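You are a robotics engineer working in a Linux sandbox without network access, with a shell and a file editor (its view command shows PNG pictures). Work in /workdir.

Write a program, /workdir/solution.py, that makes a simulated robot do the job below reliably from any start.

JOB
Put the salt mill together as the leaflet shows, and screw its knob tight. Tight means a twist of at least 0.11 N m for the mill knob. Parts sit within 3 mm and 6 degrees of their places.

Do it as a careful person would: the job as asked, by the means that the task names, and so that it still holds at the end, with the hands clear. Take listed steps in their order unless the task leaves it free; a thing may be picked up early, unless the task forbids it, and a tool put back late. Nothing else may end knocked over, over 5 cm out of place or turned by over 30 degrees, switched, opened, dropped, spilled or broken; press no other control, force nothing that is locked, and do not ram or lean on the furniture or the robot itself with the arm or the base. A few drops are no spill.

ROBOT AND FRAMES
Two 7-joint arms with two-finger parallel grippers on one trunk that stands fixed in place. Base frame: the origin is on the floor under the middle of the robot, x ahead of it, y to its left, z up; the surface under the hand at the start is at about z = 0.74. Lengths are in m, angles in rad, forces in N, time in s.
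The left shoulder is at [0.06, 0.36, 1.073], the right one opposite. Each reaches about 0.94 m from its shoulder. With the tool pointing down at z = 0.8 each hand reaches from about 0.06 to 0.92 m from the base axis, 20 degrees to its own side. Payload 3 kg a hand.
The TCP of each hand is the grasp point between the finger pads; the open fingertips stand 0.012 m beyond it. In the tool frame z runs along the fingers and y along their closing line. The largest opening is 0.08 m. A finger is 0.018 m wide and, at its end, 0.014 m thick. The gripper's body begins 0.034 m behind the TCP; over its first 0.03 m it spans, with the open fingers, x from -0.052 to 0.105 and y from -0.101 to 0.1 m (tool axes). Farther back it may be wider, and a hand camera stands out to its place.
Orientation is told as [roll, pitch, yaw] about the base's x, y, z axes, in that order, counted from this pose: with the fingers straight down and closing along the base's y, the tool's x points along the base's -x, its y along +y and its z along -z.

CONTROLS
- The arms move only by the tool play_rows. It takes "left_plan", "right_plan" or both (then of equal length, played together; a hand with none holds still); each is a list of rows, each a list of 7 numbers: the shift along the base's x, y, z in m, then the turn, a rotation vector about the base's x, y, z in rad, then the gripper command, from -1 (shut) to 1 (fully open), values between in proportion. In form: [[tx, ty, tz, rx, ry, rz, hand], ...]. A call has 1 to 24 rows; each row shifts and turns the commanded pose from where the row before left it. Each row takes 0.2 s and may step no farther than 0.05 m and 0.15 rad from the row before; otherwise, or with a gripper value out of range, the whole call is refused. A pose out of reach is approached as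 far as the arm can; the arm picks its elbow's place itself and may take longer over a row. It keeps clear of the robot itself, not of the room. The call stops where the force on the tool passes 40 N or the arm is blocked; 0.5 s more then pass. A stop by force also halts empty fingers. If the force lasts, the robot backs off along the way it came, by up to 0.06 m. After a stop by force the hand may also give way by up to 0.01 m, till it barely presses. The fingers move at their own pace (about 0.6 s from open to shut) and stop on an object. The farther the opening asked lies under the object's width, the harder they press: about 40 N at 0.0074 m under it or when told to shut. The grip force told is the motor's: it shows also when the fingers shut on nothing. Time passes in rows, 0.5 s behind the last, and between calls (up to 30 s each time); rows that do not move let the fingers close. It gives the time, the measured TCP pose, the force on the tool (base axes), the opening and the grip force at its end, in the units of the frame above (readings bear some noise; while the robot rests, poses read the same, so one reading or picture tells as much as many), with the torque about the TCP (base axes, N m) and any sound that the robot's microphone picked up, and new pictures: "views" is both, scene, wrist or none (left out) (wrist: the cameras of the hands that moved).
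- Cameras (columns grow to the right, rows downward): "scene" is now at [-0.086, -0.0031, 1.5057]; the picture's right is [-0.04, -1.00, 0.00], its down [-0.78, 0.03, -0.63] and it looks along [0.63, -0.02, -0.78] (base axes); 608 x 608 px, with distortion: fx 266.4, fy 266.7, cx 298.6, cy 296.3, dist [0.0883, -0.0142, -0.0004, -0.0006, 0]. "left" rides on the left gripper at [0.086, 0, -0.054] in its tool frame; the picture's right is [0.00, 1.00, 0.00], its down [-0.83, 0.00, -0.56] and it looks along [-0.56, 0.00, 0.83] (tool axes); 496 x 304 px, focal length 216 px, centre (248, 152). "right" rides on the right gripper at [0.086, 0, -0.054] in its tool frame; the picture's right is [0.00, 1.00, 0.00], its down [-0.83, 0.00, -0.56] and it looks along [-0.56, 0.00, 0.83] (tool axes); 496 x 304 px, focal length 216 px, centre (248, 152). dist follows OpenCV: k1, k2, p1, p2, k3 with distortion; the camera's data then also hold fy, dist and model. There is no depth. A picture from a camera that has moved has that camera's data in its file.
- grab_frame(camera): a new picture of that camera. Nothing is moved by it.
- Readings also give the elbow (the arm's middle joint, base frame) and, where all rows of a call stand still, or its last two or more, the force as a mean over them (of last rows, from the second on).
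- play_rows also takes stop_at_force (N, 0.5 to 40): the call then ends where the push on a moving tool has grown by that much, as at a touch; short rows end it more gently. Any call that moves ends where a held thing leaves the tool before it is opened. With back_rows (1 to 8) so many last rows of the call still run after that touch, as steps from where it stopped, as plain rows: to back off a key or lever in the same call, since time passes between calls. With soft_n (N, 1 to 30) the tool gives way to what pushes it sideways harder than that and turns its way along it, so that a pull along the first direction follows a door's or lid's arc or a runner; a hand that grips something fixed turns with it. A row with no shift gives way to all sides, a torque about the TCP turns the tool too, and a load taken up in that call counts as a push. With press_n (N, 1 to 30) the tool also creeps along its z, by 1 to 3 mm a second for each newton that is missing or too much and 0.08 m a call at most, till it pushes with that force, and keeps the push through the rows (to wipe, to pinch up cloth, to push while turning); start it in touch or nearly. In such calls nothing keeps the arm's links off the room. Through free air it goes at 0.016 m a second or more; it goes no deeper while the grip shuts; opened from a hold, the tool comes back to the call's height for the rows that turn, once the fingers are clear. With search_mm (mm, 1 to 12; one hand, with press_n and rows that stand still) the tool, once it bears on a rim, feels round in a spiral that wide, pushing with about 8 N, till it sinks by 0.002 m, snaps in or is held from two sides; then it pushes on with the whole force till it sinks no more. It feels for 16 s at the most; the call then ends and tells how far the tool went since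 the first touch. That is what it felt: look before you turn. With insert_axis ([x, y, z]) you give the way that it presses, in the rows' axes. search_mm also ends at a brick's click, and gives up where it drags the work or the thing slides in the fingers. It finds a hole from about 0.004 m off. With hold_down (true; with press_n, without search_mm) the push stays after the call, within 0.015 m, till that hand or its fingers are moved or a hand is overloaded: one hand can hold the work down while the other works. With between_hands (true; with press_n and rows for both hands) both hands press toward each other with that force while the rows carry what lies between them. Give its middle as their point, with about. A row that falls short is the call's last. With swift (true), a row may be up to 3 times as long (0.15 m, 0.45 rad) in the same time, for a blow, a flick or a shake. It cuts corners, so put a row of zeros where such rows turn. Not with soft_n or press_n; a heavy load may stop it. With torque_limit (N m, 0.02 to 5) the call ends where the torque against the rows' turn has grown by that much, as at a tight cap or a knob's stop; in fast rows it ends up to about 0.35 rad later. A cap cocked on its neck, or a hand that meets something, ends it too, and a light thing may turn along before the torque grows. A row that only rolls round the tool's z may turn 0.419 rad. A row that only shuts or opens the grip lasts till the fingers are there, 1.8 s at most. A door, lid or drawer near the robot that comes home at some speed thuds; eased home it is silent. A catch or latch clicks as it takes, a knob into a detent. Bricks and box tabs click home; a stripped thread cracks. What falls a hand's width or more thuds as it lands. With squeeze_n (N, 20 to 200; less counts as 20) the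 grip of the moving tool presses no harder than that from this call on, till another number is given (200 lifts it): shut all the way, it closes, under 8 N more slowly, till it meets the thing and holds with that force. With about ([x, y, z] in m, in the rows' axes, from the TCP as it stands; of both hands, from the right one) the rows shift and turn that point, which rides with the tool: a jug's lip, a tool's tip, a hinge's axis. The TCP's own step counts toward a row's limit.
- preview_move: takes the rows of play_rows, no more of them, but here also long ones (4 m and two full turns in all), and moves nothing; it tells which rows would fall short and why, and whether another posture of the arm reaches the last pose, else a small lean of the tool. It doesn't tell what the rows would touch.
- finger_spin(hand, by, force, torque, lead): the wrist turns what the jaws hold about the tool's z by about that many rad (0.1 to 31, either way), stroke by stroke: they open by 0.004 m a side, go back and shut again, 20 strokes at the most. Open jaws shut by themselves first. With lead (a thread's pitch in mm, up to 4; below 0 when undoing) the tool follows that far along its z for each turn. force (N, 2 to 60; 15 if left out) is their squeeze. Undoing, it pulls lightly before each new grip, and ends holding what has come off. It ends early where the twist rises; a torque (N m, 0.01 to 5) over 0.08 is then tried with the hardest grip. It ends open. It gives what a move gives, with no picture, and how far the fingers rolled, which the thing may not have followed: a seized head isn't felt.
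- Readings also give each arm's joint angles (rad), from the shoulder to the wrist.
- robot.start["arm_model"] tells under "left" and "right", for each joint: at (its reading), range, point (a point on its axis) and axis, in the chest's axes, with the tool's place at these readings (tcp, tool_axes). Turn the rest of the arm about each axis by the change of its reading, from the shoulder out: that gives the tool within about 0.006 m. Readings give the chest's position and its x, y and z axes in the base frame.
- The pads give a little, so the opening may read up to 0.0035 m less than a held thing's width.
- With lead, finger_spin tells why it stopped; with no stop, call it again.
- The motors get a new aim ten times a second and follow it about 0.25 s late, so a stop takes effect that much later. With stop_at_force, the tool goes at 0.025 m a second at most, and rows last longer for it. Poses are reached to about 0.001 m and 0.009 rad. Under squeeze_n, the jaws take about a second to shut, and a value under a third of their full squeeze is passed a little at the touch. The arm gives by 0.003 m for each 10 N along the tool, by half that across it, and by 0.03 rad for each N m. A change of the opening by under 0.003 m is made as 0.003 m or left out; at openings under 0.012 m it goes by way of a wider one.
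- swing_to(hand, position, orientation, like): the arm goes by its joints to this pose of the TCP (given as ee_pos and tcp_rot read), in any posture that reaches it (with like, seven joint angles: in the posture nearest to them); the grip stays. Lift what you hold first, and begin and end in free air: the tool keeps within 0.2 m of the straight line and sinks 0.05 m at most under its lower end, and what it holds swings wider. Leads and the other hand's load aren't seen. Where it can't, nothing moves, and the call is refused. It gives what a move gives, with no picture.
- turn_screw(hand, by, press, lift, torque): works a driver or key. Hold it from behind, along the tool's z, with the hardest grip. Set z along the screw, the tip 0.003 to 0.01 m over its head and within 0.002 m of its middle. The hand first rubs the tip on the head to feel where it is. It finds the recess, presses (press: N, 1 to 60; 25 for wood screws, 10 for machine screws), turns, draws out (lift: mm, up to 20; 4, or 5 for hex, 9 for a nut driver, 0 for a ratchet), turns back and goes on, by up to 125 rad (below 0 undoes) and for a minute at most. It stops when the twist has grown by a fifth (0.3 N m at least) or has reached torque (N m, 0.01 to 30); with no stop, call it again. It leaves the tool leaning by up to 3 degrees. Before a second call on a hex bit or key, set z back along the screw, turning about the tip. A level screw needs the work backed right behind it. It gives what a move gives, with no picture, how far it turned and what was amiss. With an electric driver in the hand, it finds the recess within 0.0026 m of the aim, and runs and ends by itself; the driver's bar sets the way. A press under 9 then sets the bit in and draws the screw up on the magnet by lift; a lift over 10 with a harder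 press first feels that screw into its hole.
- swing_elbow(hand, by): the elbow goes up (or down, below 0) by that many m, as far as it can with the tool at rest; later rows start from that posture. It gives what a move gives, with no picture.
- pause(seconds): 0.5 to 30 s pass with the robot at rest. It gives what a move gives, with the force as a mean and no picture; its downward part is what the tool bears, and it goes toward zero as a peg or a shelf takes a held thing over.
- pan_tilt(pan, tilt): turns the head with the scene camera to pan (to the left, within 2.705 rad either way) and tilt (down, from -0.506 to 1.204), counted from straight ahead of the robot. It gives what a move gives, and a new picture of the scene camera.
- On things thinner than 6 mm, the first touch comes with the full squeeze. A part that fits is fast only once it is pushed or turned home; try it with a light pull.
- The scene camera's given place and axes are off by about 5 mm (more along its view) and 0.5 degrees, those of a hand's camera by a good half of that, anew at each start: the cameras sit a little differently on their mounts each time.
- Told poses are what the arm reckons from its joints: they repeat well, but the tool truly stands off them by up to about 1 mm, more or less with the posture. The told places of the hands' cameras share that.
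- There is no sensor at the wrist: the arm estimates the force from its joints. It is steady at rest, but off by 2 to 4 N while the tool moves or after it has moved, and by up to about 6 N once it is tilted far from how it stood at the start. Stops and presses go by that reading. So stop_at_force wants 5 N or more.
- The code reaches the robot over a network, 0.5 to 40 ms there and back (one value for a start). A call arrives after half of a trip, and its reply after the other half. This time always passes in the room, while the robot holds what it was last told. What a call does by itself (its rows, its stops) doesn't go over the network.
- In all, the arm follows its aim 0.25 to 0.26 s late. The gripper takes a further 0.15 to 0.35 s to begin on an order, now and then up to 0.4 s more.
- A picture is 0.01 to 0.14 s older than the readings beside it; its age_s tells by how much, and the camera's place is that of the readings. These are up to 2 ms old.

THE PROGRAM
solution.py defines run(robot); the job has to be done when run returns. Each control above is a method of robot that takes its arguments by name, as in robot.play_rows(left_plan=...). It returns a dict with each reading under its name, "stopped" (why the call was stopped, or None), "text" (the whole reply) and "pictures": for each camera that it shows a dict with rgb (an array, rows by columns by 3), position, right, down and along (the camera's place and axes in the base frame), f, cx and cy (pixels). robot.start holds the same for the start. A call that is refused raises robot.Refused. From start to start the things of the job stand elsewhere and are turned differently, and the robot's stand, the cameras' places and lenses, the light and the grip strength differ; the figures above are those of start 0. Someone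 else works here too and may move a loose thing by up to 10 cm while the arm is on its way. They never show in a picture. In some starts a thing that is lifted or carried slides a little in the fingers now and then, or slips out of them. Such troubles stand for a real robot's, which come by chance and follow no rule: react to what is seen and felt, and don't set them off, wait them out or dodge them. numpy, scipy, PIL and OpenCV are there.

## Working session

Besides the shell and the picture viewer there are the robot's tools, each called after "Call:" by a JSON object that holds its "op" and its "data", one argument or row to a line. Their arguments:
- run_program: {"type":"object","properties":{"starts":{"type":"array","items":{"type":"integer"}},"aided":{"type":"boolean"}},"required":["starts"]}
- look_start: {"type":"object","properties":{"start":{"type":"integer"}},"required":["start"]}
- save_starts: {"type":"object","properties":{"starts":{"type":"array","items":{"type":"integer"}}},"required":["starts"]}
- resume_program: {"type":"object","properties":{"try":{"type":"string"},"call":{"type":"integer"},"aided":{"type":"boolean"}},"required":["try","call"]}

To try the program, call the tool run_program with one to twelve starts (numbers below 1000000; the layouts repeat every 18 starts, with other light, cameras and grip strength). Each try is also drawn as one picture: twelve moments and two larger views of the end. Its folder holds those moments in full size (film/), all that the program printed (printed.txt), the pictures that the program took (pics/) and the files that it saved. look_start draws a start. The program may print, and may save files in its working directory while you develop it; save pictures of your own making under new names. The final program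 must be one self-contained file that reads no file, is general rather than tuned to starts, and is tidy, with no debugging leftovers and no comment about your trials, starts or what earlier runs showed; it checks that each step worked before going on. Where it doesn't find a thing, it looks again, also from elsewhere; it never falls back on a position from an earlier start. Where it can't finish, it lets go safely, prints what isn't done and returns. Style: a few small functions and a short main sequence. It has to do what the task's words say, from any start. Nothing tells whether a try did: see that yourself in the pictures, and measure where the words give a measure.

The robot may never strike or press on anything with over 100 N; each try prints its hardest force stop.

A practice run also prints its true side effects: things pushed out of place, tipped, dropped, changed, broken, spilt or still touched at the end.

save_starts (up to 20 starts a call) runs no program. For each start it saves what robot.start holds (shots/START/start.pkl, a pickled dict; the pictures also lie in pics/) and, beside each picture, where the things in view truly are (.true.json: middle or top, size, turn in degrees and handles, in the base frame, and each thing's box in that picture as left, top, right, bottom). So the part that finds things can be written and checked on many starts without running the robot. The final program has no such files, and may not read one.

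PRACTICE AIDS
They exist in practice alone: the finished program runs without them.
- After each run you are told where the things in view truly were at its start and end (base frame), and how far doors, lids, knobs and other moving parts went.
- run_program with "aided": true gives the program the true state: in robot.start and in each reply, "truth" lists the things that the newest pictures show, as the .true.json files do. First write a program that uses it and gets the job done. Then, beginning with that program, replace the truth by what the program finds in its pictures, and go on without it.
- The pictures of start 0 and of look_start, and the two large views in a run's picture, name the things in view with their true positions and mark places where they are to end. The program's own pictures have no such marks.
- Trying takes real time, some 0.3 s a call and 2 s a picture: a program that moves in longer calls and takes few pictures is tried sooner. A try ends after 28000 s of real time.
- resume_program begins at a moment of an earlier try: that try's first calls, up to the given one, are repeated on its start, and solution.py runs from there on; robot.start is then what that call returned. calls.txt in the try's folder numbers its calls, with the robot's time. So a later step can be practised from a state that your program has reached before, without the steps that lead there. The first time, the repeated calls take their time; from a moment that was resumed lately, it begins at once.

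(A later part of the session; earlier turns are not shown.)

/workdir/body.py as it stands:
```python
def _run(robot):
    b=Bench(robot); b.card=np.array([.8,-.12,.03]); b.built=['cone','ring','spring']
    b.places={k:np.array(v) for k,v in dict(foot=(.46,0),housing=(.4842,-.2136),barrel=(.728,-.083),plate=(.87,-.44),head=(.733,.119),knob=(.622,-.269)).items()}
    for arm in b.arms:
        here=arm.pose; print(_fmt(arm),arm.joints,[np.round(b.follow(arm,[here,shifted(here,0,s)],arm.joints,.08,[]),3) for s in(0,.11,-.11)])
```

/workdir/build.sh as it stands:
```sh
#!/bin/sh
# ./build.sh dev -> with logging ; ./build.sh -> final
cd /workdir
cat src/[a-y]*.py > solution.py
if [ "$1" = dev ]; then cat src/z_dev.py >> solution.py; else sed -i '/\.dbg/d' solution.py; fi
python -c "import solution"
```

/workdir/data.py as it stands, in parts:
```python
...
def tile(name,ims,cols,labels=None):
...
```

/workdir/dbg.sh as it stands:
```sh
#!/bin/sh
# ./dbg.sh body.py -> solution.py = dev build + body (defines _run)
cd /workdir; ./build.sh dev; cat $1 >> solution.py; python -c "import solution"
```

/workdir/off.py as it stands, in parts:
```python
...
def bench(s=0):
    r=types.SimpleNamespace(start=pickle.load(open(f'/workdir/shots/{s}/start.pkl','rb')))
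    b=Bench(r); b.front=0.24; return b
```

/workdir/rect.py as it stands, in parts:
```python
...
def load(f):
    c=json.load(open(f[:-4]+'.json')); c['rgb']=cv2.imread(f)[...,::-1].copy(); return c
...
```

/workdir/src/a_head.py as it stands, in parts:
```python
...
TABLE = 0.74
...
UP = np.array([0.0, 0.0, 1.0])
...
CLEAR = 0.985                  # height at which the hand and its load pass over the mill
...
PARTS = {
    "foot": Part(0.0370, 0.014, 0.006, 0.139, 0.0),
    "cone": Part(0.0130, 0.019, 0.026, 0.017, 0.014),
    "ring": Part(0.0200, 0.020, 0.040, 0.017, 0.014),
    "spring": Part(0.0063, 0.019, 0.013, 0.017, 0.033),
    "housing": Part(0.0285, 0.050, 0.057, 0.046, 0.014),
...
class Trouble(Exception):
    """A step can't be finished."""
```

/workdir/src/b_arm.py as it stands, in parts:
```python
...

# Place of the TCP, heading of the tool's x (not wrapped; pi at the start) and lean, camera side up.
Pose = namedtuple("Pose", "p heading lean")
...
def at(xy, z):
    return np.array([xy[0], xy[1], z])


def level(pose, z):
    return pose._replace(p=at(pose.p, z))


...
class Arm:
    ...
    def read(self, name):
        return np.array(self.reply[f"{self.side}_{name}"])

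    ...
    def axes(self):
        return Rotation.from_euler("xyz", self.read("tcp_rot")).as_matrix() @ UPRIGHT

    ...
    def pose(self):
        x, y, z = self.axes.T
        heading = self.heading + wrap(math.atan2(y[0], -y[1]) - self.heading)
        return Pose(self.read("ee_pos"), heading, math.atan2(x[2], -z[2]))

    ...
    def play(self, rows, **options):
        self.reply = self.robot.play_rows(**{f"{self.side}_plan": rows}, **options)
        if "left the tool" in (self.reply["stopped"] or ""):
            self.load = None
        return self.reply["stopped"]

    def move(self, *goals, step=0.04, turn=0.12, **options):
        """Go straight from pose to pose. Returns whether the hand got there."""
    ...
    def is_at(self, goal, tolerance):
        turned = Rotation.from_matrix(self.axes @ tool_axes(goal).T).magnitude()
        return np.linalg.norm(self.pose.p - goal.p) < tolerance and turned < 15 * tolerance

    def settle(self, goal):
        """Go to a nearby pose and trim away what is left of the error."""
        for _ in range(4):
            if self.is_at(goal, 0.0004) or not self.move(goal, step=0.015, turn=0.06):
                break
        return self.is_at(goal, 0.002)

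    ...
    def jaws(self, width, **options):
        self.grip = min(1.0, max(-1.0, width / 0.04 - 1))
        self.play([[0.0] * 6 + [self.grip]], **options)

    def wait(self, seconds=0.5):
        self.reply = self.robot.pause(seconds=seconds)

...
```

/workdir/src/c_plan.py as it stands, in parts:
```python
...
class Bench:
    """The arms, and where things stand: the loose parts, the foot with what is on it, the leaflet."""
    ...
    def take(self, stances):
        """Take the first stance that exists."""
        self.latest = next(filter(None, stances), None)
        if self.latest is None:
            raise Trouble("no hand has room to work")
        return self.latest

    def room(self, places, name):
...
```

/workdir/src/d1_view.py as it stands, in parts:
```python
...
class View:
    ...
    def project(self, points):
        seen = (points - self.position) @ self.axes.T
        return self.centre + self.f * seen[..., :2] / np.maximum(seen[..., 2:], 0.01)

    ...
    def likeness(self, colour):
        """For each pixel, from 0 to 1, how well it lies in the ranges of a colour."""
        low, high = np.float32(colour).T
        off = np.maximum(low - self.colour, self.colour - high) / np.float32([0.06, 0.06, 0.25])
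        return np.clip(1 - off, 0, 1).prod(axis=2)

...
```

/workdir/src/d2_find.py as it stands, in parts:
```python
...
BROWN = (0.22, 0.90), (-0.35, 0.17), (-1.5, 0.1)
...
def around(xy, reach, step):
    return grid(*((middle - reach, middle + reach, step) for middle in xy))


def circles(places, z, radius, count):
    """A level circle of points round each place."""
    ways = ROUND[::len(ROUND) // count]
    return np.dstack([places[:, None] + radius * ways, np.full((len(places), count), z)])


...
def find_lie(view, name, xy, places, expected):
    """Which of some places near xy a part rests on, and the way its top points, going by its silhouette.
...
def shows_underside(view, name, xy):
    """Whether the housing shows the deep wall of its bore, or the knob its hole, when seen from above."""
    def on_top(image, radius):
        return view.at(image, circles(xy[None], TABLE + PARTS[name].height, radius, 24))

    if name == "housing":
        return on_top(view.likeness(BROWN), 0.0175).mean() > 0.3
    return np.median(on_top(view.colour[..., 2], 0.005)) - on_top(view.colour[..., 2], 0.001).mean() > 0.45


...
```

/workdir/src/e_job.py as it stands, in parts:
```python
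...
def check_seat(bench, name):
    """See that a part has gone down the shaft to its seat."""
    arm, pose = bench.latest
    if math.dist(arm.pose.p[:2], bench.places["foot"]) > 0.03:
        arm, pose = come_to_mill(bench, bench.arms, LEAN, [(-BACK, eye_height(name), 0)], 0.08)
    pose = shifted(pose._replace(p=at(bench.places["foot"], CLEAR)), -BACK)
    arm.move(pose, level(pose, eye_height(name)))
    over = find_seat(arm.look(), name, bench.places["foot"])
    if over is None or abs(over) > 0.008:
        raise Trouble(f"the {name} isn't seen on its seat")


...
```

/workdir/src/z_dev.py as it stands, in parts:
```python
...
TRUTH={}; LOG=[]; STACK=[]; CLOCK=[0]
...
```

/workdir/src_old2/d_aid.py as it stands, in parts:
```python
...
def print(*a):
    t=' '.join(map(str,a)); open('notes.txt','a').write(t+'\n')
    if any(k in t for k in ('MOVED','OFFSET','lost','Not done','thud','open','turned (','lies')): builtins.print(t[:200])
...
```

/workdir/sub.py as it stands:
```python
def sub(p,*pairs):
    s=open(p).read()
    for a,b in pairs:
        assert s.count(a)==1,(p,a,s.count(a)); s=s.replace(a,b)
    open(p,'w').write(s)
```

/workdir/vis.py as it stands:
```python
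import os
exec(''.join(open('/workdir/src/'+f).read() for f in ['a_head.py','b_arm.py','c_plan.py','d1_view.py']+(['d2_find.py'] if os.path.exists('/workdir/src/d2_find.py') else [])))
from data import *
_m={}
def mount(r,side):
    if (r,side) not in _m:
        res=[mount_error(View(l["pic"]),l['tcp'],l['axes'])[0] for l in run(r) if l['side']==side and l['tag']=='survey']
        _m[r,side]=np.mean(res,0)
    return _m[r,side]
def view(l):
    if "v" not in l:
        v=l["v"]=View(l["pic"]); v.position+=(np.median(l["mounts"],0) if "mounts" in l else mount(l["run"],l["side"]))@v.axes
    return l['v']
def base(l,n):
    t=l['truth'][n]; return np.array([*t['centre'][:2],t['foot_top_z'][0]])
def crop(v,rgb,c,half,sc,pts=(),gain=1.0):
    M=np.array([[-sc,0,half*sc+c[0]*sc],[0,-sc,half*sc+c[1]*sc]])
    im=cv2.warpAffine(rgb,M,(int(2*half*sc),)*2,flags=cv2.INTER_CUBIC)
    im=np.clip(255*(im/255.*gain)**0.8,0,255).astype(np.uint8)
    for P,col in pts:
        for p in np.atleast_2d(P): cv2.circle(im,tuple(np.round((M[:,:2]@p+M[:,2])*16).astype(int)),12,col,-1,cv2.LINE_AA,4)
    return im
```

Call:
{"op": "run_program", "data": {
  "starts": [119,120,121,122,123,124,125,126,127],
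  "aided": true
}}

```text
start 119: the program ran to its end; ended at 808 s after 497 calls; force stops 0; side effects: none; picture: runs/047_start119/film.png
truly, at the start (base frame, m): mill foot middle [0.663, -0.042, 0.821], turned -111.0 degrees; grinding cone middle [0.771, 0.167, 0.749], turned 49.0 degrees; grinding ring middle [0.449, -0.171, 0.75], turned 78.0 degrees; mill spring middle [0.781, -0.011, 0.749], turned 108.0 degrees; mill housing middle [0.745, -0.25, 0.765], turned 92.0 degrees; clear barrel middle [0.571, 0.188, 0.77], turned 96.0 degrees; barrel plate middle [0.691, -0.415, 0.747], turned -73.0 degrees; mill head middle [0.688, 0.07, 0.753], turned 55.0 degrees; mill knob middle [0.542, -0.143, 0.749], turned 84.0 degrees; pourer block middle [0.605, 0.83, 0.751], turned -90.0 degrees
truly, at the end (base frame, m): mill foot middle [0.46, -0.003, 0.821], turned -118.0 degrees; grinding ring middle [0.46, -0.003, 0.764], turned 82.0 degrees; mill housing middle [0.46, -0.003, 0.779], turned 111.0 degrees; clear barrel middle [0.46, -0.004, 0.827], turned 106.0 degrees; barrel plate middle [0.46, -0.003, 0.858], turned -72.0 degrees; mill head middle [0.46, -0.003, 0.879], turned 52.0 degrees; mill knob middle [0.46, -0.003, 0.901], turned 39.0 degrees
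154s cone off square -1.0 z 0.754
376s     play_rows ['stopped in row 4 (right hand): the held thing left the tool; the commanded pose is now the measured one']
376s [37] TROUBLE in [('put_on', 'plate'), ('pick', 'plate')] Trouble("the plate isn't in the jaws")
422s misses plate [0.0002 0.0064]
422s [43] examine plate [0. 0. 1.] truth ([0.69, -0.43, 0.747], 0, -106.0)
end 64 pictures {'cone': (0.754, 0), 'spring': (0.773, 0)}

start 120: the program ran to its end; ended at 726 s after 471 calls; force stops 0; side effects: none; picture: runs/047_start120/film.png
truly, at the start (base frame, m): mill foot middle [0.487, -0.225, 0.821], turned -163.0 degrees; grinding cone middle [0.616, -0.306, 0.749], turned -134.0 degrees; grinding ring middle [0.758, -0.365, 0.75], turned 135.0 degrees; mill spring middle [0.75, 0.101, 0.749], turned -156.0 degrees; mill housing middle [0.773, -0.191, 0.765], turned 106.0 degrees; clear barrel middle [0.692, -0.203, 0.77], turned 93.0 degrees; barrel plate middle [0.495, -0.433, 0.747], turned 68.0 degrees; mill head middle [0.701, -0.037, 0.753], turned -134.0 degrees; mill knob middle [0.735, -0.523, 0.749], turned -126.0 degrees
truly, at the end (base frame, m): mill foot middle [0.463, 0.0, 0.821], turned -165.0 degrees; grinding cone middle [0.463, 0.001, 0.763], turned -73.0 degrees; grinding ring middle [0.463, 0.001, 0.764], turned -167.0 degrees; mill housing middle [0.463, 0.001, 0.779], turned 119.0 degrees; clear barrel middle [0.463, 0.0, 0.827], turned 91.0 degrees; barrel plate middle [0.462, 0.001, 0.858], turned 74.0 degrees; mill head middle [0.462, 0.001, 0.879], turned -120.0 degrees; mill knob middle [0.463, 0.0, 0.901], turned -129.0 degrees; pourer block middle [0.555, 0.73, 0.751], turned -90.0 degrees
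153s cone off square 2.0 z 0.754
end 58 pictures {'cone': (0.754, 0), 'spring': (0.773, 0)}

start 121: the program ran to its end; ended at 689 s after 431 calls; force stops 0; side effects: none; picture: runs/047_start121/film.png
truly, at the start (base frame, m): mill foot middle [0.596, -0.119, 0.821], turned 99.0 degrees; grinding cone middle [0.747, 0.062, 0.749], turned 10.0 degrees; grinding ring middle [0.449, -0.004, 0.75], turned 86.0 degrees; mill spring middle [0.511, 0.125, 0.749], turned 161.0 degrees; mill housing middle [0.621, -0.377, 0.765], turned 133.0 degrees; clear barrel middle [0.722, -0.139, 0.77], turned 114.0 degrees; barrel plate middle [0.634, 0.063, 0.747], turned -153.0 degrees; mill head middle [0.823, 0.199, 0.753], turned 147.0 degrees; mill knob middle [0.534, -0.251, 0.749], turned 26.0 degrees
truly, at the end (base frame, m): mill foot middle [0.563, -0.088, 0.821], turned 108.0 degrees; grinding cone middle [0.563, -0.089, 0.763], turned 18.0 degrees; grinding ring middle [0.563, -0.089, 0.764], turned 86.0 degrees; mill housing middle [0.563, -0.088, 0.779], turned 136.0 degrees; clear barrel middle [0.563, -0.087, 0.827], turned 109.0 degrees; barrel plate middle [0.563, -0.088, 0.858], turned -152.0 degrees; mill head middle [0.563, -0.088, 0.879], turned 117.0 degrees; mill knob middle [0.563, -0.088, 0.901], turned -17.0 degrees
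140s cone off square 0.0 z 0.754
215s [23] SLID? spring ([ 0.0004  0.001  -0.0213], 0.6586)
end 57 pictures {'cone': (0.754, 0), 'spring': (0.773, 0)}

start 122: the program ran to its end; ended at 635 s after 387 calls; force stops 0; side effects: none; picture: runs/047_start122/film.png
truly, at the start (base frame, m): mill foot middle [0.544, 0.117, 0.821], turned 177.0 degrees; grinding cone middle [0.716, -0.152, 0.749], turned 130.0 degrees; grinding ring middle [0.709, -0.438, 0.75], turned -85.0 degrees; mill spring middle [0.624, -0.096, 0.749], turned 41.0 degrees; mill housing middle [0.718, -0.289, 0.765], turned 176.0 degrees; clear barrel middle [0.603, -0.223, 0.77], turned 8.0 degrees; barrel plate middle [0.688, -0.075, 0.747], turned 60.0 degrees; mill head middle [0.709, 0.177, 0.753], turned -17.0 degrees; mill knob middle [0.508, -0.281, 0.749], turned -126.0 degrees
truly, at the end (base frame, m): mill foot middle [0.541, 0.116, 0.821], turned -179.0 degrees; grinding cone middle [0.542, 0.116, 0.763], turned 91.0 degrees; grinding ring middle [0.541, 0.116, 0.764], turned -63.0 degrees; mill housing middle [0.542, 0.117, 0.779], turned -177.0 degrees; clear barrel middle [0.543, 0.117, 0.827], turned 7.0 degrees; barrel plate middle [0.542, 0.116, 0.858], turned 64.0 degrees; mill head middle [0.542, 0.117, 0.879], turned -13.0 degrees; mill knob middle [0.541, 0.116, 0.901], turned -178.0 degrees
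93s cone off square 0.0 z 0.754
end 54 pictures {'cone': (0.754, 0), 'spring': (0.773, 0)}

start 123: the program ran to its end; ended at 774 s after 460 calls; force stops 0; side effects: none; picture: runs/047_start123/film.png
truly, at the start (base frame, m): mill foot middle [0.774, 0.163, 0.821], turned 106.0 degrees; grinding cone middle [0.834, -0.017, 0.749], turned -106.0 degrees; grinding ring middle [0.819, -0.413, 0.75], turned 5.0 degrees; mill spring middle [0.758, -0.142, 0.749], turned 59.0 degrees; mill housing middle [0.708, -0.367, 0.765], turned 5.0 degrees; clear barrel middle [0.6, -0.166, 0.77], turned 45.0 degrees; barrel plate middle [0.697, -0.123, 0.747], turned 165.0 degrees; mill head middle [0.825, -0.136, 0.753], turned 85.0 degrees; mill knob middle [0.675, -0.212, 0.749], turned 14.0 degrees
truly, at the end (base frame, m): mill foot middle [0.458, 0.001, 0.821], turned 109.0 degrees; grinding cone middle [0.458, 0.001, 0.763], turned -72.0 degrees; mill housing middle [0.459, 0.0, 0.779], turned 7.0 degrees; clear barrel middle [0.458, 0.0, 0.827], turned 56.0 degrees; barrel plate middle [0.459, 0.0, 0.858], turned 134.0 degrees; mill head middle [0.459, 0.0, 0.879], turned 83.0 degrees; mill knob middle [0.458, 0.001, 0.901], turned -39.0 degrees
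160s cone off square -1.0 z 0.754
471s [47] SLID? head ([-0.0001 -0.0002 -0.0227], 0.4617)
473s [48] SLID? head ([-0.0001  0.0002 -0.023 ], 0.5703)
516s [53] SLID? knob ([-0.0003  0.001  -0.0144], 0.6009)
519s [54] SLID? knob ([-0.0001  0.0007 -0.0141], 0.4673)
end 58 pictures {'cone': (0.754, 0), 'spring': (0.773, 0)}

start 124: the program ran to its end; ended at 1125 s after 679 calls; force stops 0; side effects: none; picture: runs/047_start124/film.png
truly, at the start (base frame, m): mill foot middle [0.572, 0.18, 0.821], turned 56.0 degrees; grinding cone middle [0.707, -0.201, 0.749], turned -178.0 degrees; grinding ring middle [0.616, -0.254, 0.75], turned -61.0 degrees; mill spring middle [0.765, -0.147, 0.749], turned -35.0 degrees; mill housing middle [0.809, -0.235, 0.765], turned 71.0 degrees; clear barrel middle [0.54, -0.117, 0.77], turned 156.0 degrees; barrel plate middle [0.737, 0.043, 0.747], turned 24.0 degrees; mill head middle [0.636, -0.152, 0.753], turned 86.0 degrees; mill knob middle [0.7, -0.399, 0.749], turned -167.0 degrees
truly, at the end (base frame, m): mill foot middle [0.441, 0.001, 0.821], turned 62.0 degrees; grinding cone middle [0.441, 0.001, 0.763], turned -118.0 degrees; grinding ring middle [0.441, 0.001, 0.764], turned -58.0 degrees; mill housing middle [0.441, 0.001, 0.779], turned -73.0 degrees; clear barrel middle [0.441, 0.001, 0.827], turned 158.0 degrees; barrel plate middle [0.441, 0.002, 0.858], turned 28.0 degrees; mill head middle [0.441, 0.001, 0.879], turned 75.0 degrees; mill knob middle [0.441, 0.001, 0.901], turned -125.0 degrees
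148s cone off square 0.0 z 0.754
277s     play_rows ['heard: thud', 'stopped in row 7 (right hand): the held thing left the tool; the commanded pose is now the measured one']
277s [25] TROUBLE in [('put_on', 'housing'), ('pick', 'housing')] Trouble("the housing isn't in the jaws")
323s [30] examine housing [-0. -0. -1.] truth ([0.908, -0.396, 0.765], 180, -12.0)
370s [32] examine housing [-0.98 -0.17  0.  ] truth ([0.501, -0.278, 0.769], 90, -78.0)
405s     play_rows ['heard: thud', 'stopped in row 4 (left hand): the held thing left the tool; the commanded pose is now the measured one']
409s [32] TROUBLE in [('put_on', 'housing'), ('set_upright', 'housing'), ('carry', 'housing'), ('put_aside', '')] Trouble('the housing slipped out')
457s [37] examine housing [-1.  0.  0.] truth ([0.668, 0.2, 0.768], 90, -88.0)
501s [38] examine housing [-0. -0. -1.] truth None
547s [40] examine housing [-0.09 -1.    0.  ] truth ([0.521, -0.29, 0.769], 90, -3.0)
583s [41] examine housing [0. 0. 1.] truth ([0.518, -0.269, 0.765], 0, -61.0)
690s MOVED plate 0.074
813s     play_rows ['heard: thud', 'stopped in row 8 (right hand): the held thing left the tool; the commanded pose is now the measured one']
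813s [70] TROUBLE in [('put_on', 'knob'), ('pick', 'knob')] Trouble("the knob isn't in the jaws")
852s [75] examine knob [0. 0. 1.] truth ([0.699, -0.397, 0.749], 0, -127.0)
end 84 pictures {'cone': (0.754, 0), 'spring': (0.773, 0)}

start 125: the program ran to its end; ended at 715 s after 438 calls; force stops 0; side effects: none; picture: runs/047_start125/film.png
truly, at the start (base frame, m): mill foot middle [0.765, -0.317, 0.821], turned -87.0 degrees; grinding cone middle [0.685, 0.069, 0.749], turned 146.0 degrees; grinding ring middle [0.54, -0.353, 0.75], turned -78.0 degrees; mill spring middle [0.668, -0.267, 0.749], turned -52.0 degrees; mill housing middle [0.657, -0.348, 0.765], turned -140.0 degrees; clear barrel middle [0.566, -0.049, 0.77], turned 96.0 degrees; barrel plate middle [0.53, -0.17, 0.747], turned -47.0 degrees; mill head middle [0.557, 0.168, 0.753], turned 8.0 degrees; mill knob middle [0.613, -0.201, 0.749], turned 75.0 degrees
truly, at the end (base frame, m): mill foot middle [0.423, 0.03, 0.821], turned -39.0 degrees; grinding cone middle [0.423, 0.031, 0.763], turned 142.0 degrees; grinding ring middle [0.423, 0.031, 0.764], turned -36.0 degrees; mill housing middle [0.423, 0.031, 0.779], turned -149.0 degrees; clear barrel middle [0.422, 0.031, 0.827], turned 96.0 degrees; barrel plate middle [0.422, 0.031, 0.858], turned -25.0 degrees; mill head middle [0.422, 0.03, 0.879], turned 8.0 degrees; mill knob middle [0.423, 0.03, 0.901], turned 32.0 degrees; pourer block middle [0.555, 0.78, 0.751], turned -90.0 degrees
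141s cone off square 1.0 z 0.754
251s MOVED housing 0.093
end 57 pictures {'cone': (0.754, 0), 'spring': (0.773, 0)}

start 126: the program ran to its end; ended at 701 s after 428 calls; force stops 0; side effects: none; picture: runs/047_start126/film.png
truly, at the start (base frame, m): mill foot middle [0.678, -0.086, 0.821], turned -164.0 degrees; grinding cone middle [0.579, 0.25, 0.749], turned -19.0 degrees; grinding ring middle [0.587, 0.133, 0.75], turned -85.0 degrees; mill spring middle [0.643, 0.198, 0.749], turned -124.0 degrees; mill housing middle [0.826, -0.351, 0.765], turned -156.0 degrees; clear barrel middle [0.673, 0.087, 0.77], turned 153.0 degrees; barrel plate middle [0.587, -0.179, 0.747], turned 10.0 degrees; mill head middle [0.726, 0.231, 0.753], turned -59.0 degrees; mill knob middle [0.702, -0.253, 0.749], turned -19.0 degrees; salt mill leaflet middle [0.919, -0.015, 0.873], turned -87.0 degrees
truly, at the end (base frame, m): mill foot middle [0.459, 0.0, 0.821], turned -164.0 degrees; grinding cone middle [0.459, 0.0, 0.763], turned 16.0 degrees; grinding ring middle [0.46, 0.0, 0.764], turned -88.0 degrees; mill housing middle [0.459, 0.0, 0.779], turned -97.0 degrees; clear barrel middle [0.459, 0.0, 0.827], turned 150.0 degrees; barrel plate middle [0.459, 0.0, 0.858], turned 6.0 degrees; mill head middle [0.459, -0.001, 0.879], turned -79.0 degrees; mill knob middle [0.459, 0.0, 0.901], turned -59.0 degrees
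134s cone off square 0.0 z 0.754
168s [15] SLID? ring ([ 0.0007  0.0002 -0.0314], 0.7130)
170s [16] SLID? ring ([ 0.0007  0.0001 -0.0311], 0.7330)
end 56 pictures {'cone': (0.754, 0), 'spring': (0.773, 0)}

start 127: the program ran to its end; ended at 975 s after 611 calls; force stops 0; side effects: none; picture: runs/047_start127/film.png
truly, at the start (base frame, m): mill foot middle [0.752, -0.099, 0.821], turned 63.0 degrees; grinding cone middle [0.631, 0.237, 0.749], turned -140.0 degrees; grinding ring middle [0.553, 0.113, 0.75], turned -43.0 degrees; mill spring middle [0.64, -0.101, 0.749], turned -3.0 degrees; mill housing middle [0.541, -0.196, 0.765], turned 78.0 degrees; clear barrel middle [0.659, 0.016, 0.77], turned 179.0 degrees; barrel plate middle [0.778, -0.442, 0.747], turned -146.0 degrees; mill head middle [0.862, 0.185, 0.753], turned 18.0 degrees; mill knob middle [0.804, -0.332, 0.749], turned 47.0 degrees
truly, at the end (base frame, m): mill foot middle [0.46, -0.001, 0.821], turned 92.0 degrees; grinding cone middle [0.46, -0.001, 0.763], turned -88.0 degrees; grinding ring middle [0.459, -0.001, 0.764], turned -51.0 degrees; mill housing middle [0.46, -0.001, 0.779], turned 67.0 degrees; clear barrel middle [0.461, 0.0, 0.827], turned -179.0 degrees; barrel plate middle [0.46, 0.0, 0.858], turned -100.0 degrees; mill head middle [0.46, 0.0, 0.879], turned -24.0 degrees; mill knob middle [0.46, -0.001, 0.901], turned 177.0 degrees
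143s cone off square 0.0 z 0.754
467s     play_rows ['stopped in row 4 (right hand): the held thing left the tool; the commanded pose is now the measured one']
467s [49] TROUBLE in [('put_on', 'knob'), ('pick', 'knob')] Trouble("the knob isn't in the jaws")
508s [54] examine knob [0. 0. 1.] truth ([0.782, -0.316, 0.749], 180, 83.0)
514s [55] TROUBLE in [('put_on', 'knob'), ('pick', 'knob'), ('approach', 'knob'), ('sight', 'knob')] Trouble("the knob isn't where it was")
559s [60] examine knob [-0. -0. -1.] truth ([0.782, -0.316, 0.749], 180, 83.0)
596s [61] examine knob [-0.97 -0.26  0.  ] truth ([0.535, -0.211, 0.752], 90, -56.0)
644s [63] examine knob [0. 0. 1.] truth ([0.585, 0.186, 0.749], 0, -142.0)
665s     play_rows ['stopped in row 4 (left hand): the held thing left the tool; the commanded pose is now the measured one']
665s [65] TROUBLE in [('put_on', 'knob'), ('pick', 'knob')] Trouble("the knob isn't in the jaws")
709s [70] examine knob [0. 0. 1.] truth ([0.524, 0.147, 0.749], 0, -142.0)
end 79 pictures {'cone': (0.754, 0), 'spring': (0.773, 0)}
```

View /workdir/runs/047_start125/film.png

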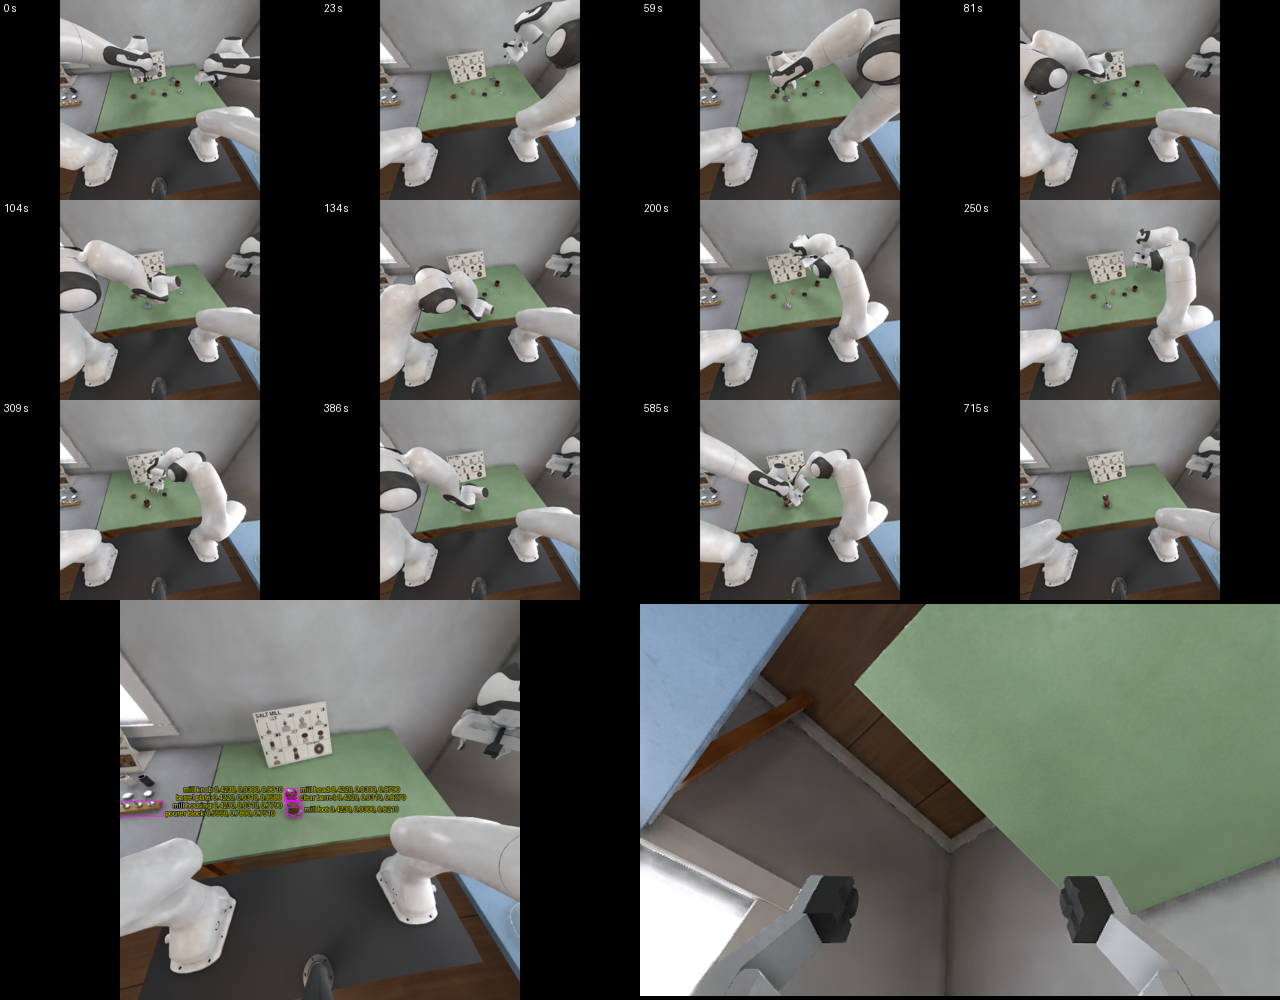

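```bash
cd /workdir; cp -r src src_v3; cat > t_kn3.py <<'EOF'
from vis import *
import sys,glob
name='knob'; ims=[];lab=[]
for f in sorted(glob.glob('runs/0[3-9]*/log.pkl')):
    try: L=pickle.load(open(f,'rb'))
    except Exception: continue
    for i,l in enumerate(L):
        if l['tag'] in('examine','sight') and l['name']==name and name in l.get('seen',[]) and l['tcp'][2]<.85:
            if l['pic']['rgb'].ndim<3: l['pic']['rgb']=cv2.imdecode(l['pic']['rgb'],1)
            t=l['truth'][name]; v=view(l); xy=np.array(t['centre'][:2])
            if math.dist(xy,l['tcp'][:2])>0.013 or 20<t['tilt']<160: continue
            p,ax=find_lie(v,name,xy,around(xy,0.008,0.0013),UP)
            tag=f"{f[5:8]}_{f.split('start')[1].split('/')[0]}:{i}"
            light=v.colour[...,2]; top=TABLE+.018
            P=around(p,0.003,0.0005)
            old=np.median(v.at(light,circles(p[None],top,.005,24)))-v.at(light,circles(p[None],top,.001,24)).mean()
            ring=v.at(light,circles(P,top,.0045,24)); spot=v.at(light,circles(P,top,.0005,6)).mean(1)
            wide=v.at(light,circles(p[None],top-.003,.008,24))
            print(tag,'tilt',t['tilt'],'lean',round(l['lean'],1),ax.round(1),(1e3*(p-xy)).round(1),'old %.2f  spot %.2f  spotmin %.2f sd %.2f'%(old,(np.percentile(ring,20,axis=1)-spot).max(),(ring.min(1)-spot).max(),wide.std()))
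            c=np.array(t['centre']); half=.02*v.f/((c-v.position)@v.axes[2])
            ims.append(crop(v,l['pic']['rgb'],v.project(c),half,60/half,[],1.0)); lab.append(f"{tag}")
tile('/tmp/a.png',ims,10,lab)
EOF
python t_kn3.py
```

```text
031_14:55 tilt 0 lean 0.8 [0. 0. 1.] [-1.5 -1.5] old -0.05  spot 0.06  spotmin -0.08 sd 0.33
031_17:49 tilt 0 lean 0.8 [0. 0. 1.] [-0.2  1.1] old -0.11  spot 0.10  spotmin -0.03 sd 0.31
035_111:49 tilt 0 lean 0.8 [0. 0. 1.] [-1.5  1.1] old -0.37  spot 0.09  spotmin -0.08 sd 0.26
039_116:78 tilt 0 lean 0.8 [0. 0. 1.] [1.1 1.1] old -0.53  spot -0.05  spotmin -0.25 sd 0.25
039_116:80 tilt 0 lean 0.8 [0. 0. 1.] [1.1 1.1] old -0.35  spot 0.03  spotmin -0.07 sd 0.26
039_116:82 tilt 0 lean 0.8 [0. 0. 1.] [1.1 1.1] old -0.26  spot 0.08  spotmin -0.05 sd 0.26
039_118:73 tilt 0 lean 0.8 [0. 0. 1.] [-0.2 -1.5] old -0.14  spot 0.05  spotmin -0.11 sd 0.34
039_118:75 tilt 180 lean 0.8 [0. 0. 1.] [-1.5  1.1] old 0.56  spot 0.97  spotmin 0.83 sd 0.18
039_118:80 tilt 0 lean 0.8 [0. 0. 1.] [-0.2  2.4] old -0.33  spot 0.04  spotmin -0.09 sd 0.18
039_118:82 tilt 0 lean 0.8 [0. 0. 1.] [-0.2  2.4] old -0.30  spot 0.16  spotmin 0.06 sd 0.18
039_118:87 tilt 180 lean 0.8 [0. 0. 1.] [ 2.4 -0.2] old 0.36  spot 0.84  spotmin 0.53 sd 0.14
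046_111:14 tilt 0 lean 0.8 [0. 0. 1.] [-0.2  1.1] old -0.50  spot 0.05  spotmin -0.23 sd 0.25
046_111:16 tilt 0 lean 0.8 [0. 0. 1.] [-1.5  1.1] old -0.04  spot 0.11  spotmin -0.09 sd 0.24
046_113:17 tilt 0 lean 0.8 [0. 0. 1.] [-0.2 -0.2] old 0.03  spot 0.13  spotmin 0.01 sd 0.30
046_113:19 tilt 180 lean 0.8 [0. 0. 1.] [-0.2 -1.5] old -0.05  spot 0.73  spotmin 0.43 sd 0.10
046_113:21 tilt 0 lean 0.8 [0. 0. 1.] [1.1 1.1] old -0.68  spot -0.05  spotmin -0.18 sd 0.20
046_117:20 tilt 0 lean 0.8 [0. 0. 1.] [-0.2 -0.2] old -0.05  spot 0.10  spotmin -0.02 sd 0.34
046_117:22 tilt 180 lean 0.8 [0. 0. 1.] [-1.5  2.4] old 0.62  spot 1.20  spotmin 0.83 sd 0.15
046_117:24 tilt 0 lean 0.8 [0. 0. 1.] [-0.2 -1.5] old -0.54  spot 0.12  spotmin -0.06 sd 0.26
047_119:57 tilt 0 lean 0.8 [0. 0. 1.] [-0.2 -0.2] old -0.61  spot 0.06  spotmin -0.24 sd 0.32
047_120:51 tilt 0 lean 0.8 [0. 0. 1.] [-0.2  1.1] old -0.05  spot 0.11  spotmin -0.02 sd 0.26
047_121:50 tilt 0 lean 0.8 [0. 0. 1.] [-0.2 -0.2] old -0.13  spot 0.06  spotmin -0.13 sd 0.29
047_122:47 tilt 0 lean 0.8 [0. 0. 1.] [1.1 1.1] old -0.56  spot -0.02  spotmin -0.18 sd 0.25
047_123:51 tilt 0 lean 0.8 [0. 0. 1.] [-1.5 -1.5] old -0.35  spot 0.07  spotmin -0.17 sd 0.25
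047_124:70 tilt 0 lean 0.8 [0. 0. 1.] [-0.2 -0.2] old -0.01  spot 0.20  spotmin 0.03 sd 0.30
047_124:75 tilt 0 lean 0.8 [0. 0. 1.] [-0.2 -0.2] old -0.06  spot 0.08  spotmin -0.03 sd 0.28
047_124:77 tilt 0 lean 0.8 [0. 0. 1.] [-0.2 -0.2] old -0.08  spot 0.15  spotmin 0.01 sd 0.29
047_125:50 tilt 0 lean 0.8 [0. 0. 1.] [1.1 1.1] old -0.43  spot 0.03  spotmin -0.09 sd 0.20
047_126:49 tilt 0 lean 0.8 [0. 0. 1.] [ 1.1 -0.2] old 0.04  spot 0.02  spotmin -0.07 sd 0.29
047_127:49 tilt 0 lean 0.8 [0. 0. 1.] [-0.2 -0.2] old -0.29  spot 0.12  spotmin -0.04 sd 0.28
047_127:54 tilt 180 lean 0.8 [0. 0. 1.] [-0.2 -0.2] old 0.32  spot 0.41  spotmin 0.13 sd 0.17
047_127:60 tilt 180 lean 0.8 [0. 0. 1.] [-0.2 -0.2] old 0.47  spot 0.81  spotmin 0.55 sd 0.21
047_127:63 tilt 0 lean 0.8 [0. 0. 1.] [-0.2 -0.2] old -0.19  spot 0.14  spotmin -0.03 sd 0.22
047_127:65 tilt 0 lean 0.8 [0. 0. 1.] [-0.2 -0.2] old -0.31  spot 0.09  spotmin -0.03 sd 0.21
047_127:70 tilt 0 lean 0.8 [0. 0. 1.] [-0.2  1.1] old -0.13  spot 0.20  spotmin 0.06 sd 0.21
047_127:72 tilt 0 lean 0.8 [0. 0. 1.] [-0.2  1.1] old -0.14  spot 0.23  spotmin 0.13 sd 0.23
```

View /tmp/a.png

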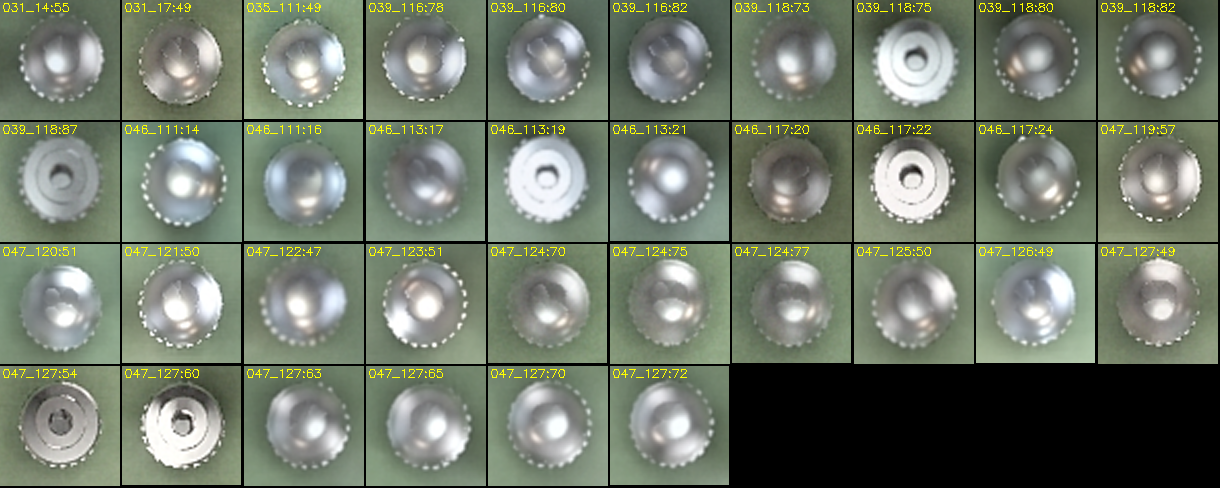

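```bash
cd /workdir && python - <<'EOF'
s=open('t_kn3.py').read()
a=s.index("            print(tag"); b=s.index("            c=np.array")
s=s[:a]+'''            R=[v.at(cv2.morphologyEx(light,cv2.MORPH_BLACKHAT,np.ones((k,k))),circles(P,top,0,1)).max() for k in (5,7,9)]
            R.append((np.percentile(ring,20,axis=1)-spot).max()); R.append((np.percentile(ring,30,axis=1)-spot).max())
            R.append(v.at(cv2.GaussianBlur(light,(0,0),2.5)-light,circles(P,top,0,1)).max())
            OUT[t['tilt']>90].append(R)
'''+s[b:]
s=s.replace("name='knob';","OUT={0:[],1:[]};name='knob';")+"print(np.max(OUT[0],0).round(2)); print(np.array(OUT[1]).round(2))"
exec(s)
EOF
```

```text
[0.22 0.38 0.53 0.23 0.32 0.2 ]
[[0.93 1.15 1.2  0.97 0.99 0.65]
 [0.75 0.91 0.99 0.84 0.91 0.53]
 [0.79 0.93 0.93 0.73 0.77 0.56]
 [1.08 1.4  1.43 1.2  1.24 0.74]
 [0.61 0.67 0.67 0.41 0.46 0.47]
 [1.07 1.1  1.18 0.81 0.92 0.71]]
```

```bash
cd /workdir && python - <<'EOF'
from sub import sub
sub('src/d2_find.py',
('''    def on_top(image, radius):
        return view.at(image, circles(xy[None], TABLE + PARTS[name].height, radius, 24))

    if name == "housing":
        return on_top(view.likeness(BROWN), 0.0175).mean() > 0.3
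    return np.median(on_top(view.colour[..., 2], 0.005)) - on_top(view.colour[..., 2], 0.001).mean() > 0.45
''','''    top = TABLE + PARTS[name].height
    if name == "housing":
        return view.at(view.likeness(BROWN), circles(xy[None], top, 0.0175, 24)).mean() > 0.3
    dark_spots = cv2.morphologyEx(view.colour[..., 2], cv2.MORPH_BLACKHAT, np.ones((5, 5)))
    return view.at(dark_spots, circles(around(xy, 0.003, 0.0005), top, 0, 1)).max() > 0.4
'''))
sub('src/c_plan.py',
('''        self.latest = next(filter(None, stances), None)
        if self.latest is None:
            raise Trouble("no hand has room to work")
        return self.latest
''','''        stance = next(filter(None, stances), None)
        if stance is None:
            raise Trouble("no hand has room to work")
        self.latest = stance
        return stance
'''))
sub('src/e_job.py',
('''    if math.dist(arm.pose.p[:2], bench.places["foot"]) > 0.03:
''','''    if not arm.is_at(pose._replace(p=at(bench.places["foot"], CLEAR)), 0.02):
'''))
EOF
for s in 119 122 126; do awk '/steady/{f=1} f' runs/047_start$s/notes.txt | grep -v "find_knob" | cut -c1-420; echo; done
```

```text
578s    [61] steady  -> left ([4.613e-01 1.000e-04 7.979e-01] h242 l83) w0.0562  | [0.46, -0.002] z0.74 t0 y-119.0
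591s    [63] locate_knob  -> ([ 0.4598 -0.0024  0.9447] h207 l0) right ([ 0.4594 -0.0013  0.9447] h161 l-0) w0.0496 | [0.46, -0.002] z0.74 t0 y-119.0
601s     play_rows ["stopped in row 8 (right hand): the force on the tool changed by as much as was asked; the commanded pose now lies on the row's line, as far along as the tool got"]
603s    [63] feel_knob  -> 0.0064 right ([ 0.4594 -0.0019  0.9449] h207 l0) w0.0502 | [0.46, -0.002] z0.74 t0 y-119.0
603s feel 0.0064
675s     finger_spin ['fingers rolled: 17.104', 'strokes: 6']
738s     finger_spin ['fingers rolled: 15.708', 'strokes: 6']
776s     finger_spin ['fingers rolled: 5.236', 'strokes: 4', 'stopped: the twist at the wrist rose to the torque asked for']
790s     play_rows ["stopped in row 13 (right hand): the force on the tool changed by as much as was asked; the commanded pose now lies on the row's line, as far along as the tool got"]
792s    [63] feel_knob  -> 0.0003 right ([ 0.4602 -0.0025  0.9445] h194 l-0) w0.0504 | [0.46, -0.003] z0.74 t0 y-119.0
792s feel 0.0003
792s   [63] screw_knob  -> None  | [0.46, -0.003] z0.74 t0 y-119.0
808s   [63] withdraw  -> None  | [0.46, -0.003] z0.74 t0 y-118.0

422s    [51] steady  -> right ([0.5424 0.1145 0.7976] h105 l82) w0.0556  | [0.542, 0.116] z0.74 t0 y-179.0
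435s    [53] locate_knob  -> ([0.5416 0.1161 0.9449] h168 l0) left ([0.5416 0.1157 0.9449] h122 l-0) w0.0502 | [0.542, 0.116] z0.74 t0 y-179.0
443s     play_rows ["stopped in row 8 (left hand): the force on the tool changed by as much as was asked; the commanded pose now lies on the row's line, as far along as the tool got"]
445s    [53] feel_knob  -> 0.0066 left ([0.5413 0.1165 0.9448] h168 l-0) w0.0501 | [0.542, 0.116] z0.74 t0 y-179.0
445s feel 0.0066
514s     finger_spin ['fingers rolled: 19.897', 'strokes: 7']
575s     finger_spin ['fingers rolled: 15.708', 'strokes: 6']
600s     finger_spin ['fingers rolled: 2.601', 'strokes: 3', 'stopped: the twist at the wrist rose to the torque asked for']
612s     play_rows ["stopped in row 12 (left hand): the force on the tool changed by as much as was asked; the commanded pose now lies on the row's line, as far along as the tool got"]
614s    [53] feel_knob  -> 0.0007 left ([0.5415 0.116  0.945 ] h-23 l-0) w0.0498 | [0.542, 0.116] z0.74 t0 y-179.0
614s feel 0.0007
614s   [53] screw_knob  -> None  | [0.542, 0.116] z0.74 t0 y-179.0
635s   [53] withdraw  -> None  | [0.541, 0.116] z0.74 t0 y-179.0

486s    [53] steady  -> right ([ 0.4607 -0.0029  0.8003] h117 l82) w0.0556  | [0.459, 0.0] z0.74 t0 y-164.0
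500s    [55] locate_knob  -> ([4.598e-01 5.000e-04 9.453e-01] h153 l0) left ([ 4.595e-01 -9.000e-04  9.453e-01] h107 l0) w0.0496 | [0.459, 0.0] z0.74 t0 y-164.0
506s     play_rows ["stopped in row 7 (left hand): the force on the tool changed by as much as was asked; the commanded pose now lies on the row's line, as far along as the tool got"]
508s    [55] feel_knob  -> 0.0067 left ([4.603e-01 3.000e-04 9.456e-01] h153 l-0) w0.0498 | [0.459, 0.0] z0.74 t0 y-164.0
508s feel 0.0067
579s     finger_spin ['fingers rolled: 19.897', 'strokes: 7']
640s     finger_spin ['fingers rolled: 15.708', 'strokes: 6']
666s     finger_spin ['fingers rolled: 2.601', 'strokes: 3', 'stopped: the twist at the wrist rose to the torque asked for']
679s     play_rows ["stopped in row 12 (left hand): the force on the tool changed by as much as was asked; the commanded pose now lies on the row's line, as far along as the tool got"]
681s    [55] feel_knob  -> 0.0005 left ([4.594e-01 6.000e-04 9.457e-01] h-39 l0) w0.0503 | [0.459, 0.0] z0.74 t0 y-164.0
681s feel 0.0005
681s   [55] screw_knob  -> None  | [0.459, 0.0] z0.74 t0 y-164.0
701s   [55] withdraw  -> None  | [0.459, 0.0] z0.74 t0 y-164.0
```

```bash
cd /workdir && awk '$2>676 && $2<684' runs/047_start126/calls.txt; cat > body_tq.py <<'EOF'
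def _run(robot):
    b=Bench(robot); a=b.arms[0]; a.heading=math.radians(-39); a.grip=.25
    p=a.pose._replace(heading=math.radians(141)); a.move(p); g=level(p,TABLE+.152+.016); a.move(g,step=.01); a.settle(g)
    def tz(): a.wait(1); return a.read('ft_torque')[2]
    def yaw(): robot.grab_frame(camera='left'); return (TRUTH['knob']['yaw']-TRUTH['foot']['yaw'],TRUTH['foot']['yaw'])
    def steps(n):
        out=[]
        for k in range(n):
            a.play([[0,0,0,0,0,-.03,a.grip]]); out.append((float(tz()),*yaw()))
        return out
    print('free',steps(4)); a.jaws(0,squeeze_n=40); print('shut',tz(),yaw()); print(steps(10))
    a.jaws(.05); print('open',tz(),yaw()); print(steps(3))
EOF
./dbg.sh body_tq.py
```

```text
417 678.7 s play_rows
418 679.4 s play_rows
419 680.8 s play_rows
420 681.9 s play_rows
421 682.8 s play_rows
```

Call:
{"op": "resume_program", "data": {
  "try": "047_start126",
  "call": 419,
  "aided": true
}}

```text
start 126: the program ran to its end; ended at 736 s after 64 calls; force stops 0; side effects: mill housing is still touched; picture: runs/048_start126/film.png
truly, at the start (base frame, m): mill foot middle [0.678, -0.086, 0.821], turned -164.0 degrees; grinding cone middle [0.579, 0.25, 0.749], turned -19.0 degrees; grinding ring middle [0.587, 0.133, 0.75], turned -85.0 degrees; mill spring middle [0.643, 0.198, 0.749], turned -124.0 degrees; mill housing middle [0.826, -0.351, 0.765], turned -156.0 degrees; clear barrel middle [0.673, 0.087, 0.77], turned 153.0 degrees; barrel plate middle [0.587, -0.179, 0.747], turned 10.0 degrees; mill head middle [0.726, 0.231, 0.753], turned -59.0 degrees; mill knob middle [0.702, -0.253, 0.749], turned -19.0 degrees; salt mill leaflet middle [0.919, -0.015, 0.873], turned -87.0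 degrees
truly, at the end (base frame, m): mill foot middle [0.46, 0.0, 0.821], turned -164.0 degrees; grinding cone middle [0.459, 0.0, 0.763], turned 16.0 degrees; grinding ring middle [0.46, 0.0, 0.764], turned -88.0 degrees; mill spring middle [0.46, 0.0, 0.782], turned -154.0 degrees; mill housing middle [0.459, -0.001, 0.779], turned -97.0 degrees; clear barrel middle [0.46, 0.0, 0.827], turned 150.0 degrees; barrel plate middle [0.459, 0.0, 0.858], turned 6.0 degrees; mill head middle [0.46, -0.001, 0.879], turned -79.0 degrees; mill knob middle [0.46, 0.0, 0.901], turned -62.0 degrees
free [(-0.15, 105.0, -164.0), (-0.17, 105.0, -164.0), (-0.19, 105.0, -164.0), (-0.18, 105.0, -164.0)]
shut 0.01 (105.0, -164.0)
[(-0.04, 104.0, -164.0), (0.0, 103.0, -164.0), (0.1, 103.0, -164.0), (-0.19, 103.0, -164.0), (-0.03, 103.0, -164.0), (-0.16, 102.0, -164.0), (-0.05, 102.0, -164.0), (0.1, 102.0, -164.0), (0.06, 102.0, -164.0), (-0.16, 102.0, -164.0)]
open -0.17 (102.0, -164.0)
[(-0.2, 102.0, -164.0), (-0.22, 102.0, -164.0), (-0.16, 102.0, -164.0)]
end 19 pictures {'cone': (0.754, 0), 'spring': (0.773, 0)}
```

```bash
cd /workdir; python - <<'EOF'
from sub import sub
sub('src/b_arm.py',("(not wrapped; pi at the start)","(not wrapped; pi where the yaw reads zero)"))
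EOF
./build.sh; awk 'length>120{print FILENAME":"FNR": "length}' src/[a-y]*.py; python -m pyflakes solution.py 2>&1 | head; python - <<'EOF'
import ast,re,collections
s=open('/workdir/solution.py').read(); t=ast.parse(s)
names=set()
for n in ast.walk(t):
    if isinstance(n,(ast.FunctionDef,ast.ClassDef)): names.add(n.name)
    if isinstance(n,ast.Name) and isinstance(n.ctx,ast.Store): names.add(n.id)
    if isinstance(n,ast.Attribute) and isinstance(n.ctx,ast.Store): names.add(n.attr)
    if isinstance(n,ast.alias): names.add(n.asname or n.name)
print([n for n in names if len(re.findall(r'\b'+n+r'\b',s))<2])
for f in ast.walk(t):
    if isinstance(f,ast.FunctionDef):
        loads={n.id for n in ast.walk(f) if isinstance(n,ast.Name) and isinstance(n.ctx,ast.Load)}
        st={n.id for n in ast.walk(f) if isinstance(n,ast.Name) and isinstance(n.ctx,ast.Store)}|{a.arg for a in f.args.args}
        if st-loads-{'_','self'}: print(f.name,st-loads-{'_','self'})
        if f.end_lineno-f.lineno>21: print('long',f.name,f.end_lineno-f.lineno)
EOF
grep -n -i "dbg\|truth\|open(\|start [0-9]\|trial" solution.py
```

```text
src/d2_find.py:216: 132
python3.13: No module named pyflakes
['run']
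long centre_cone 24
```

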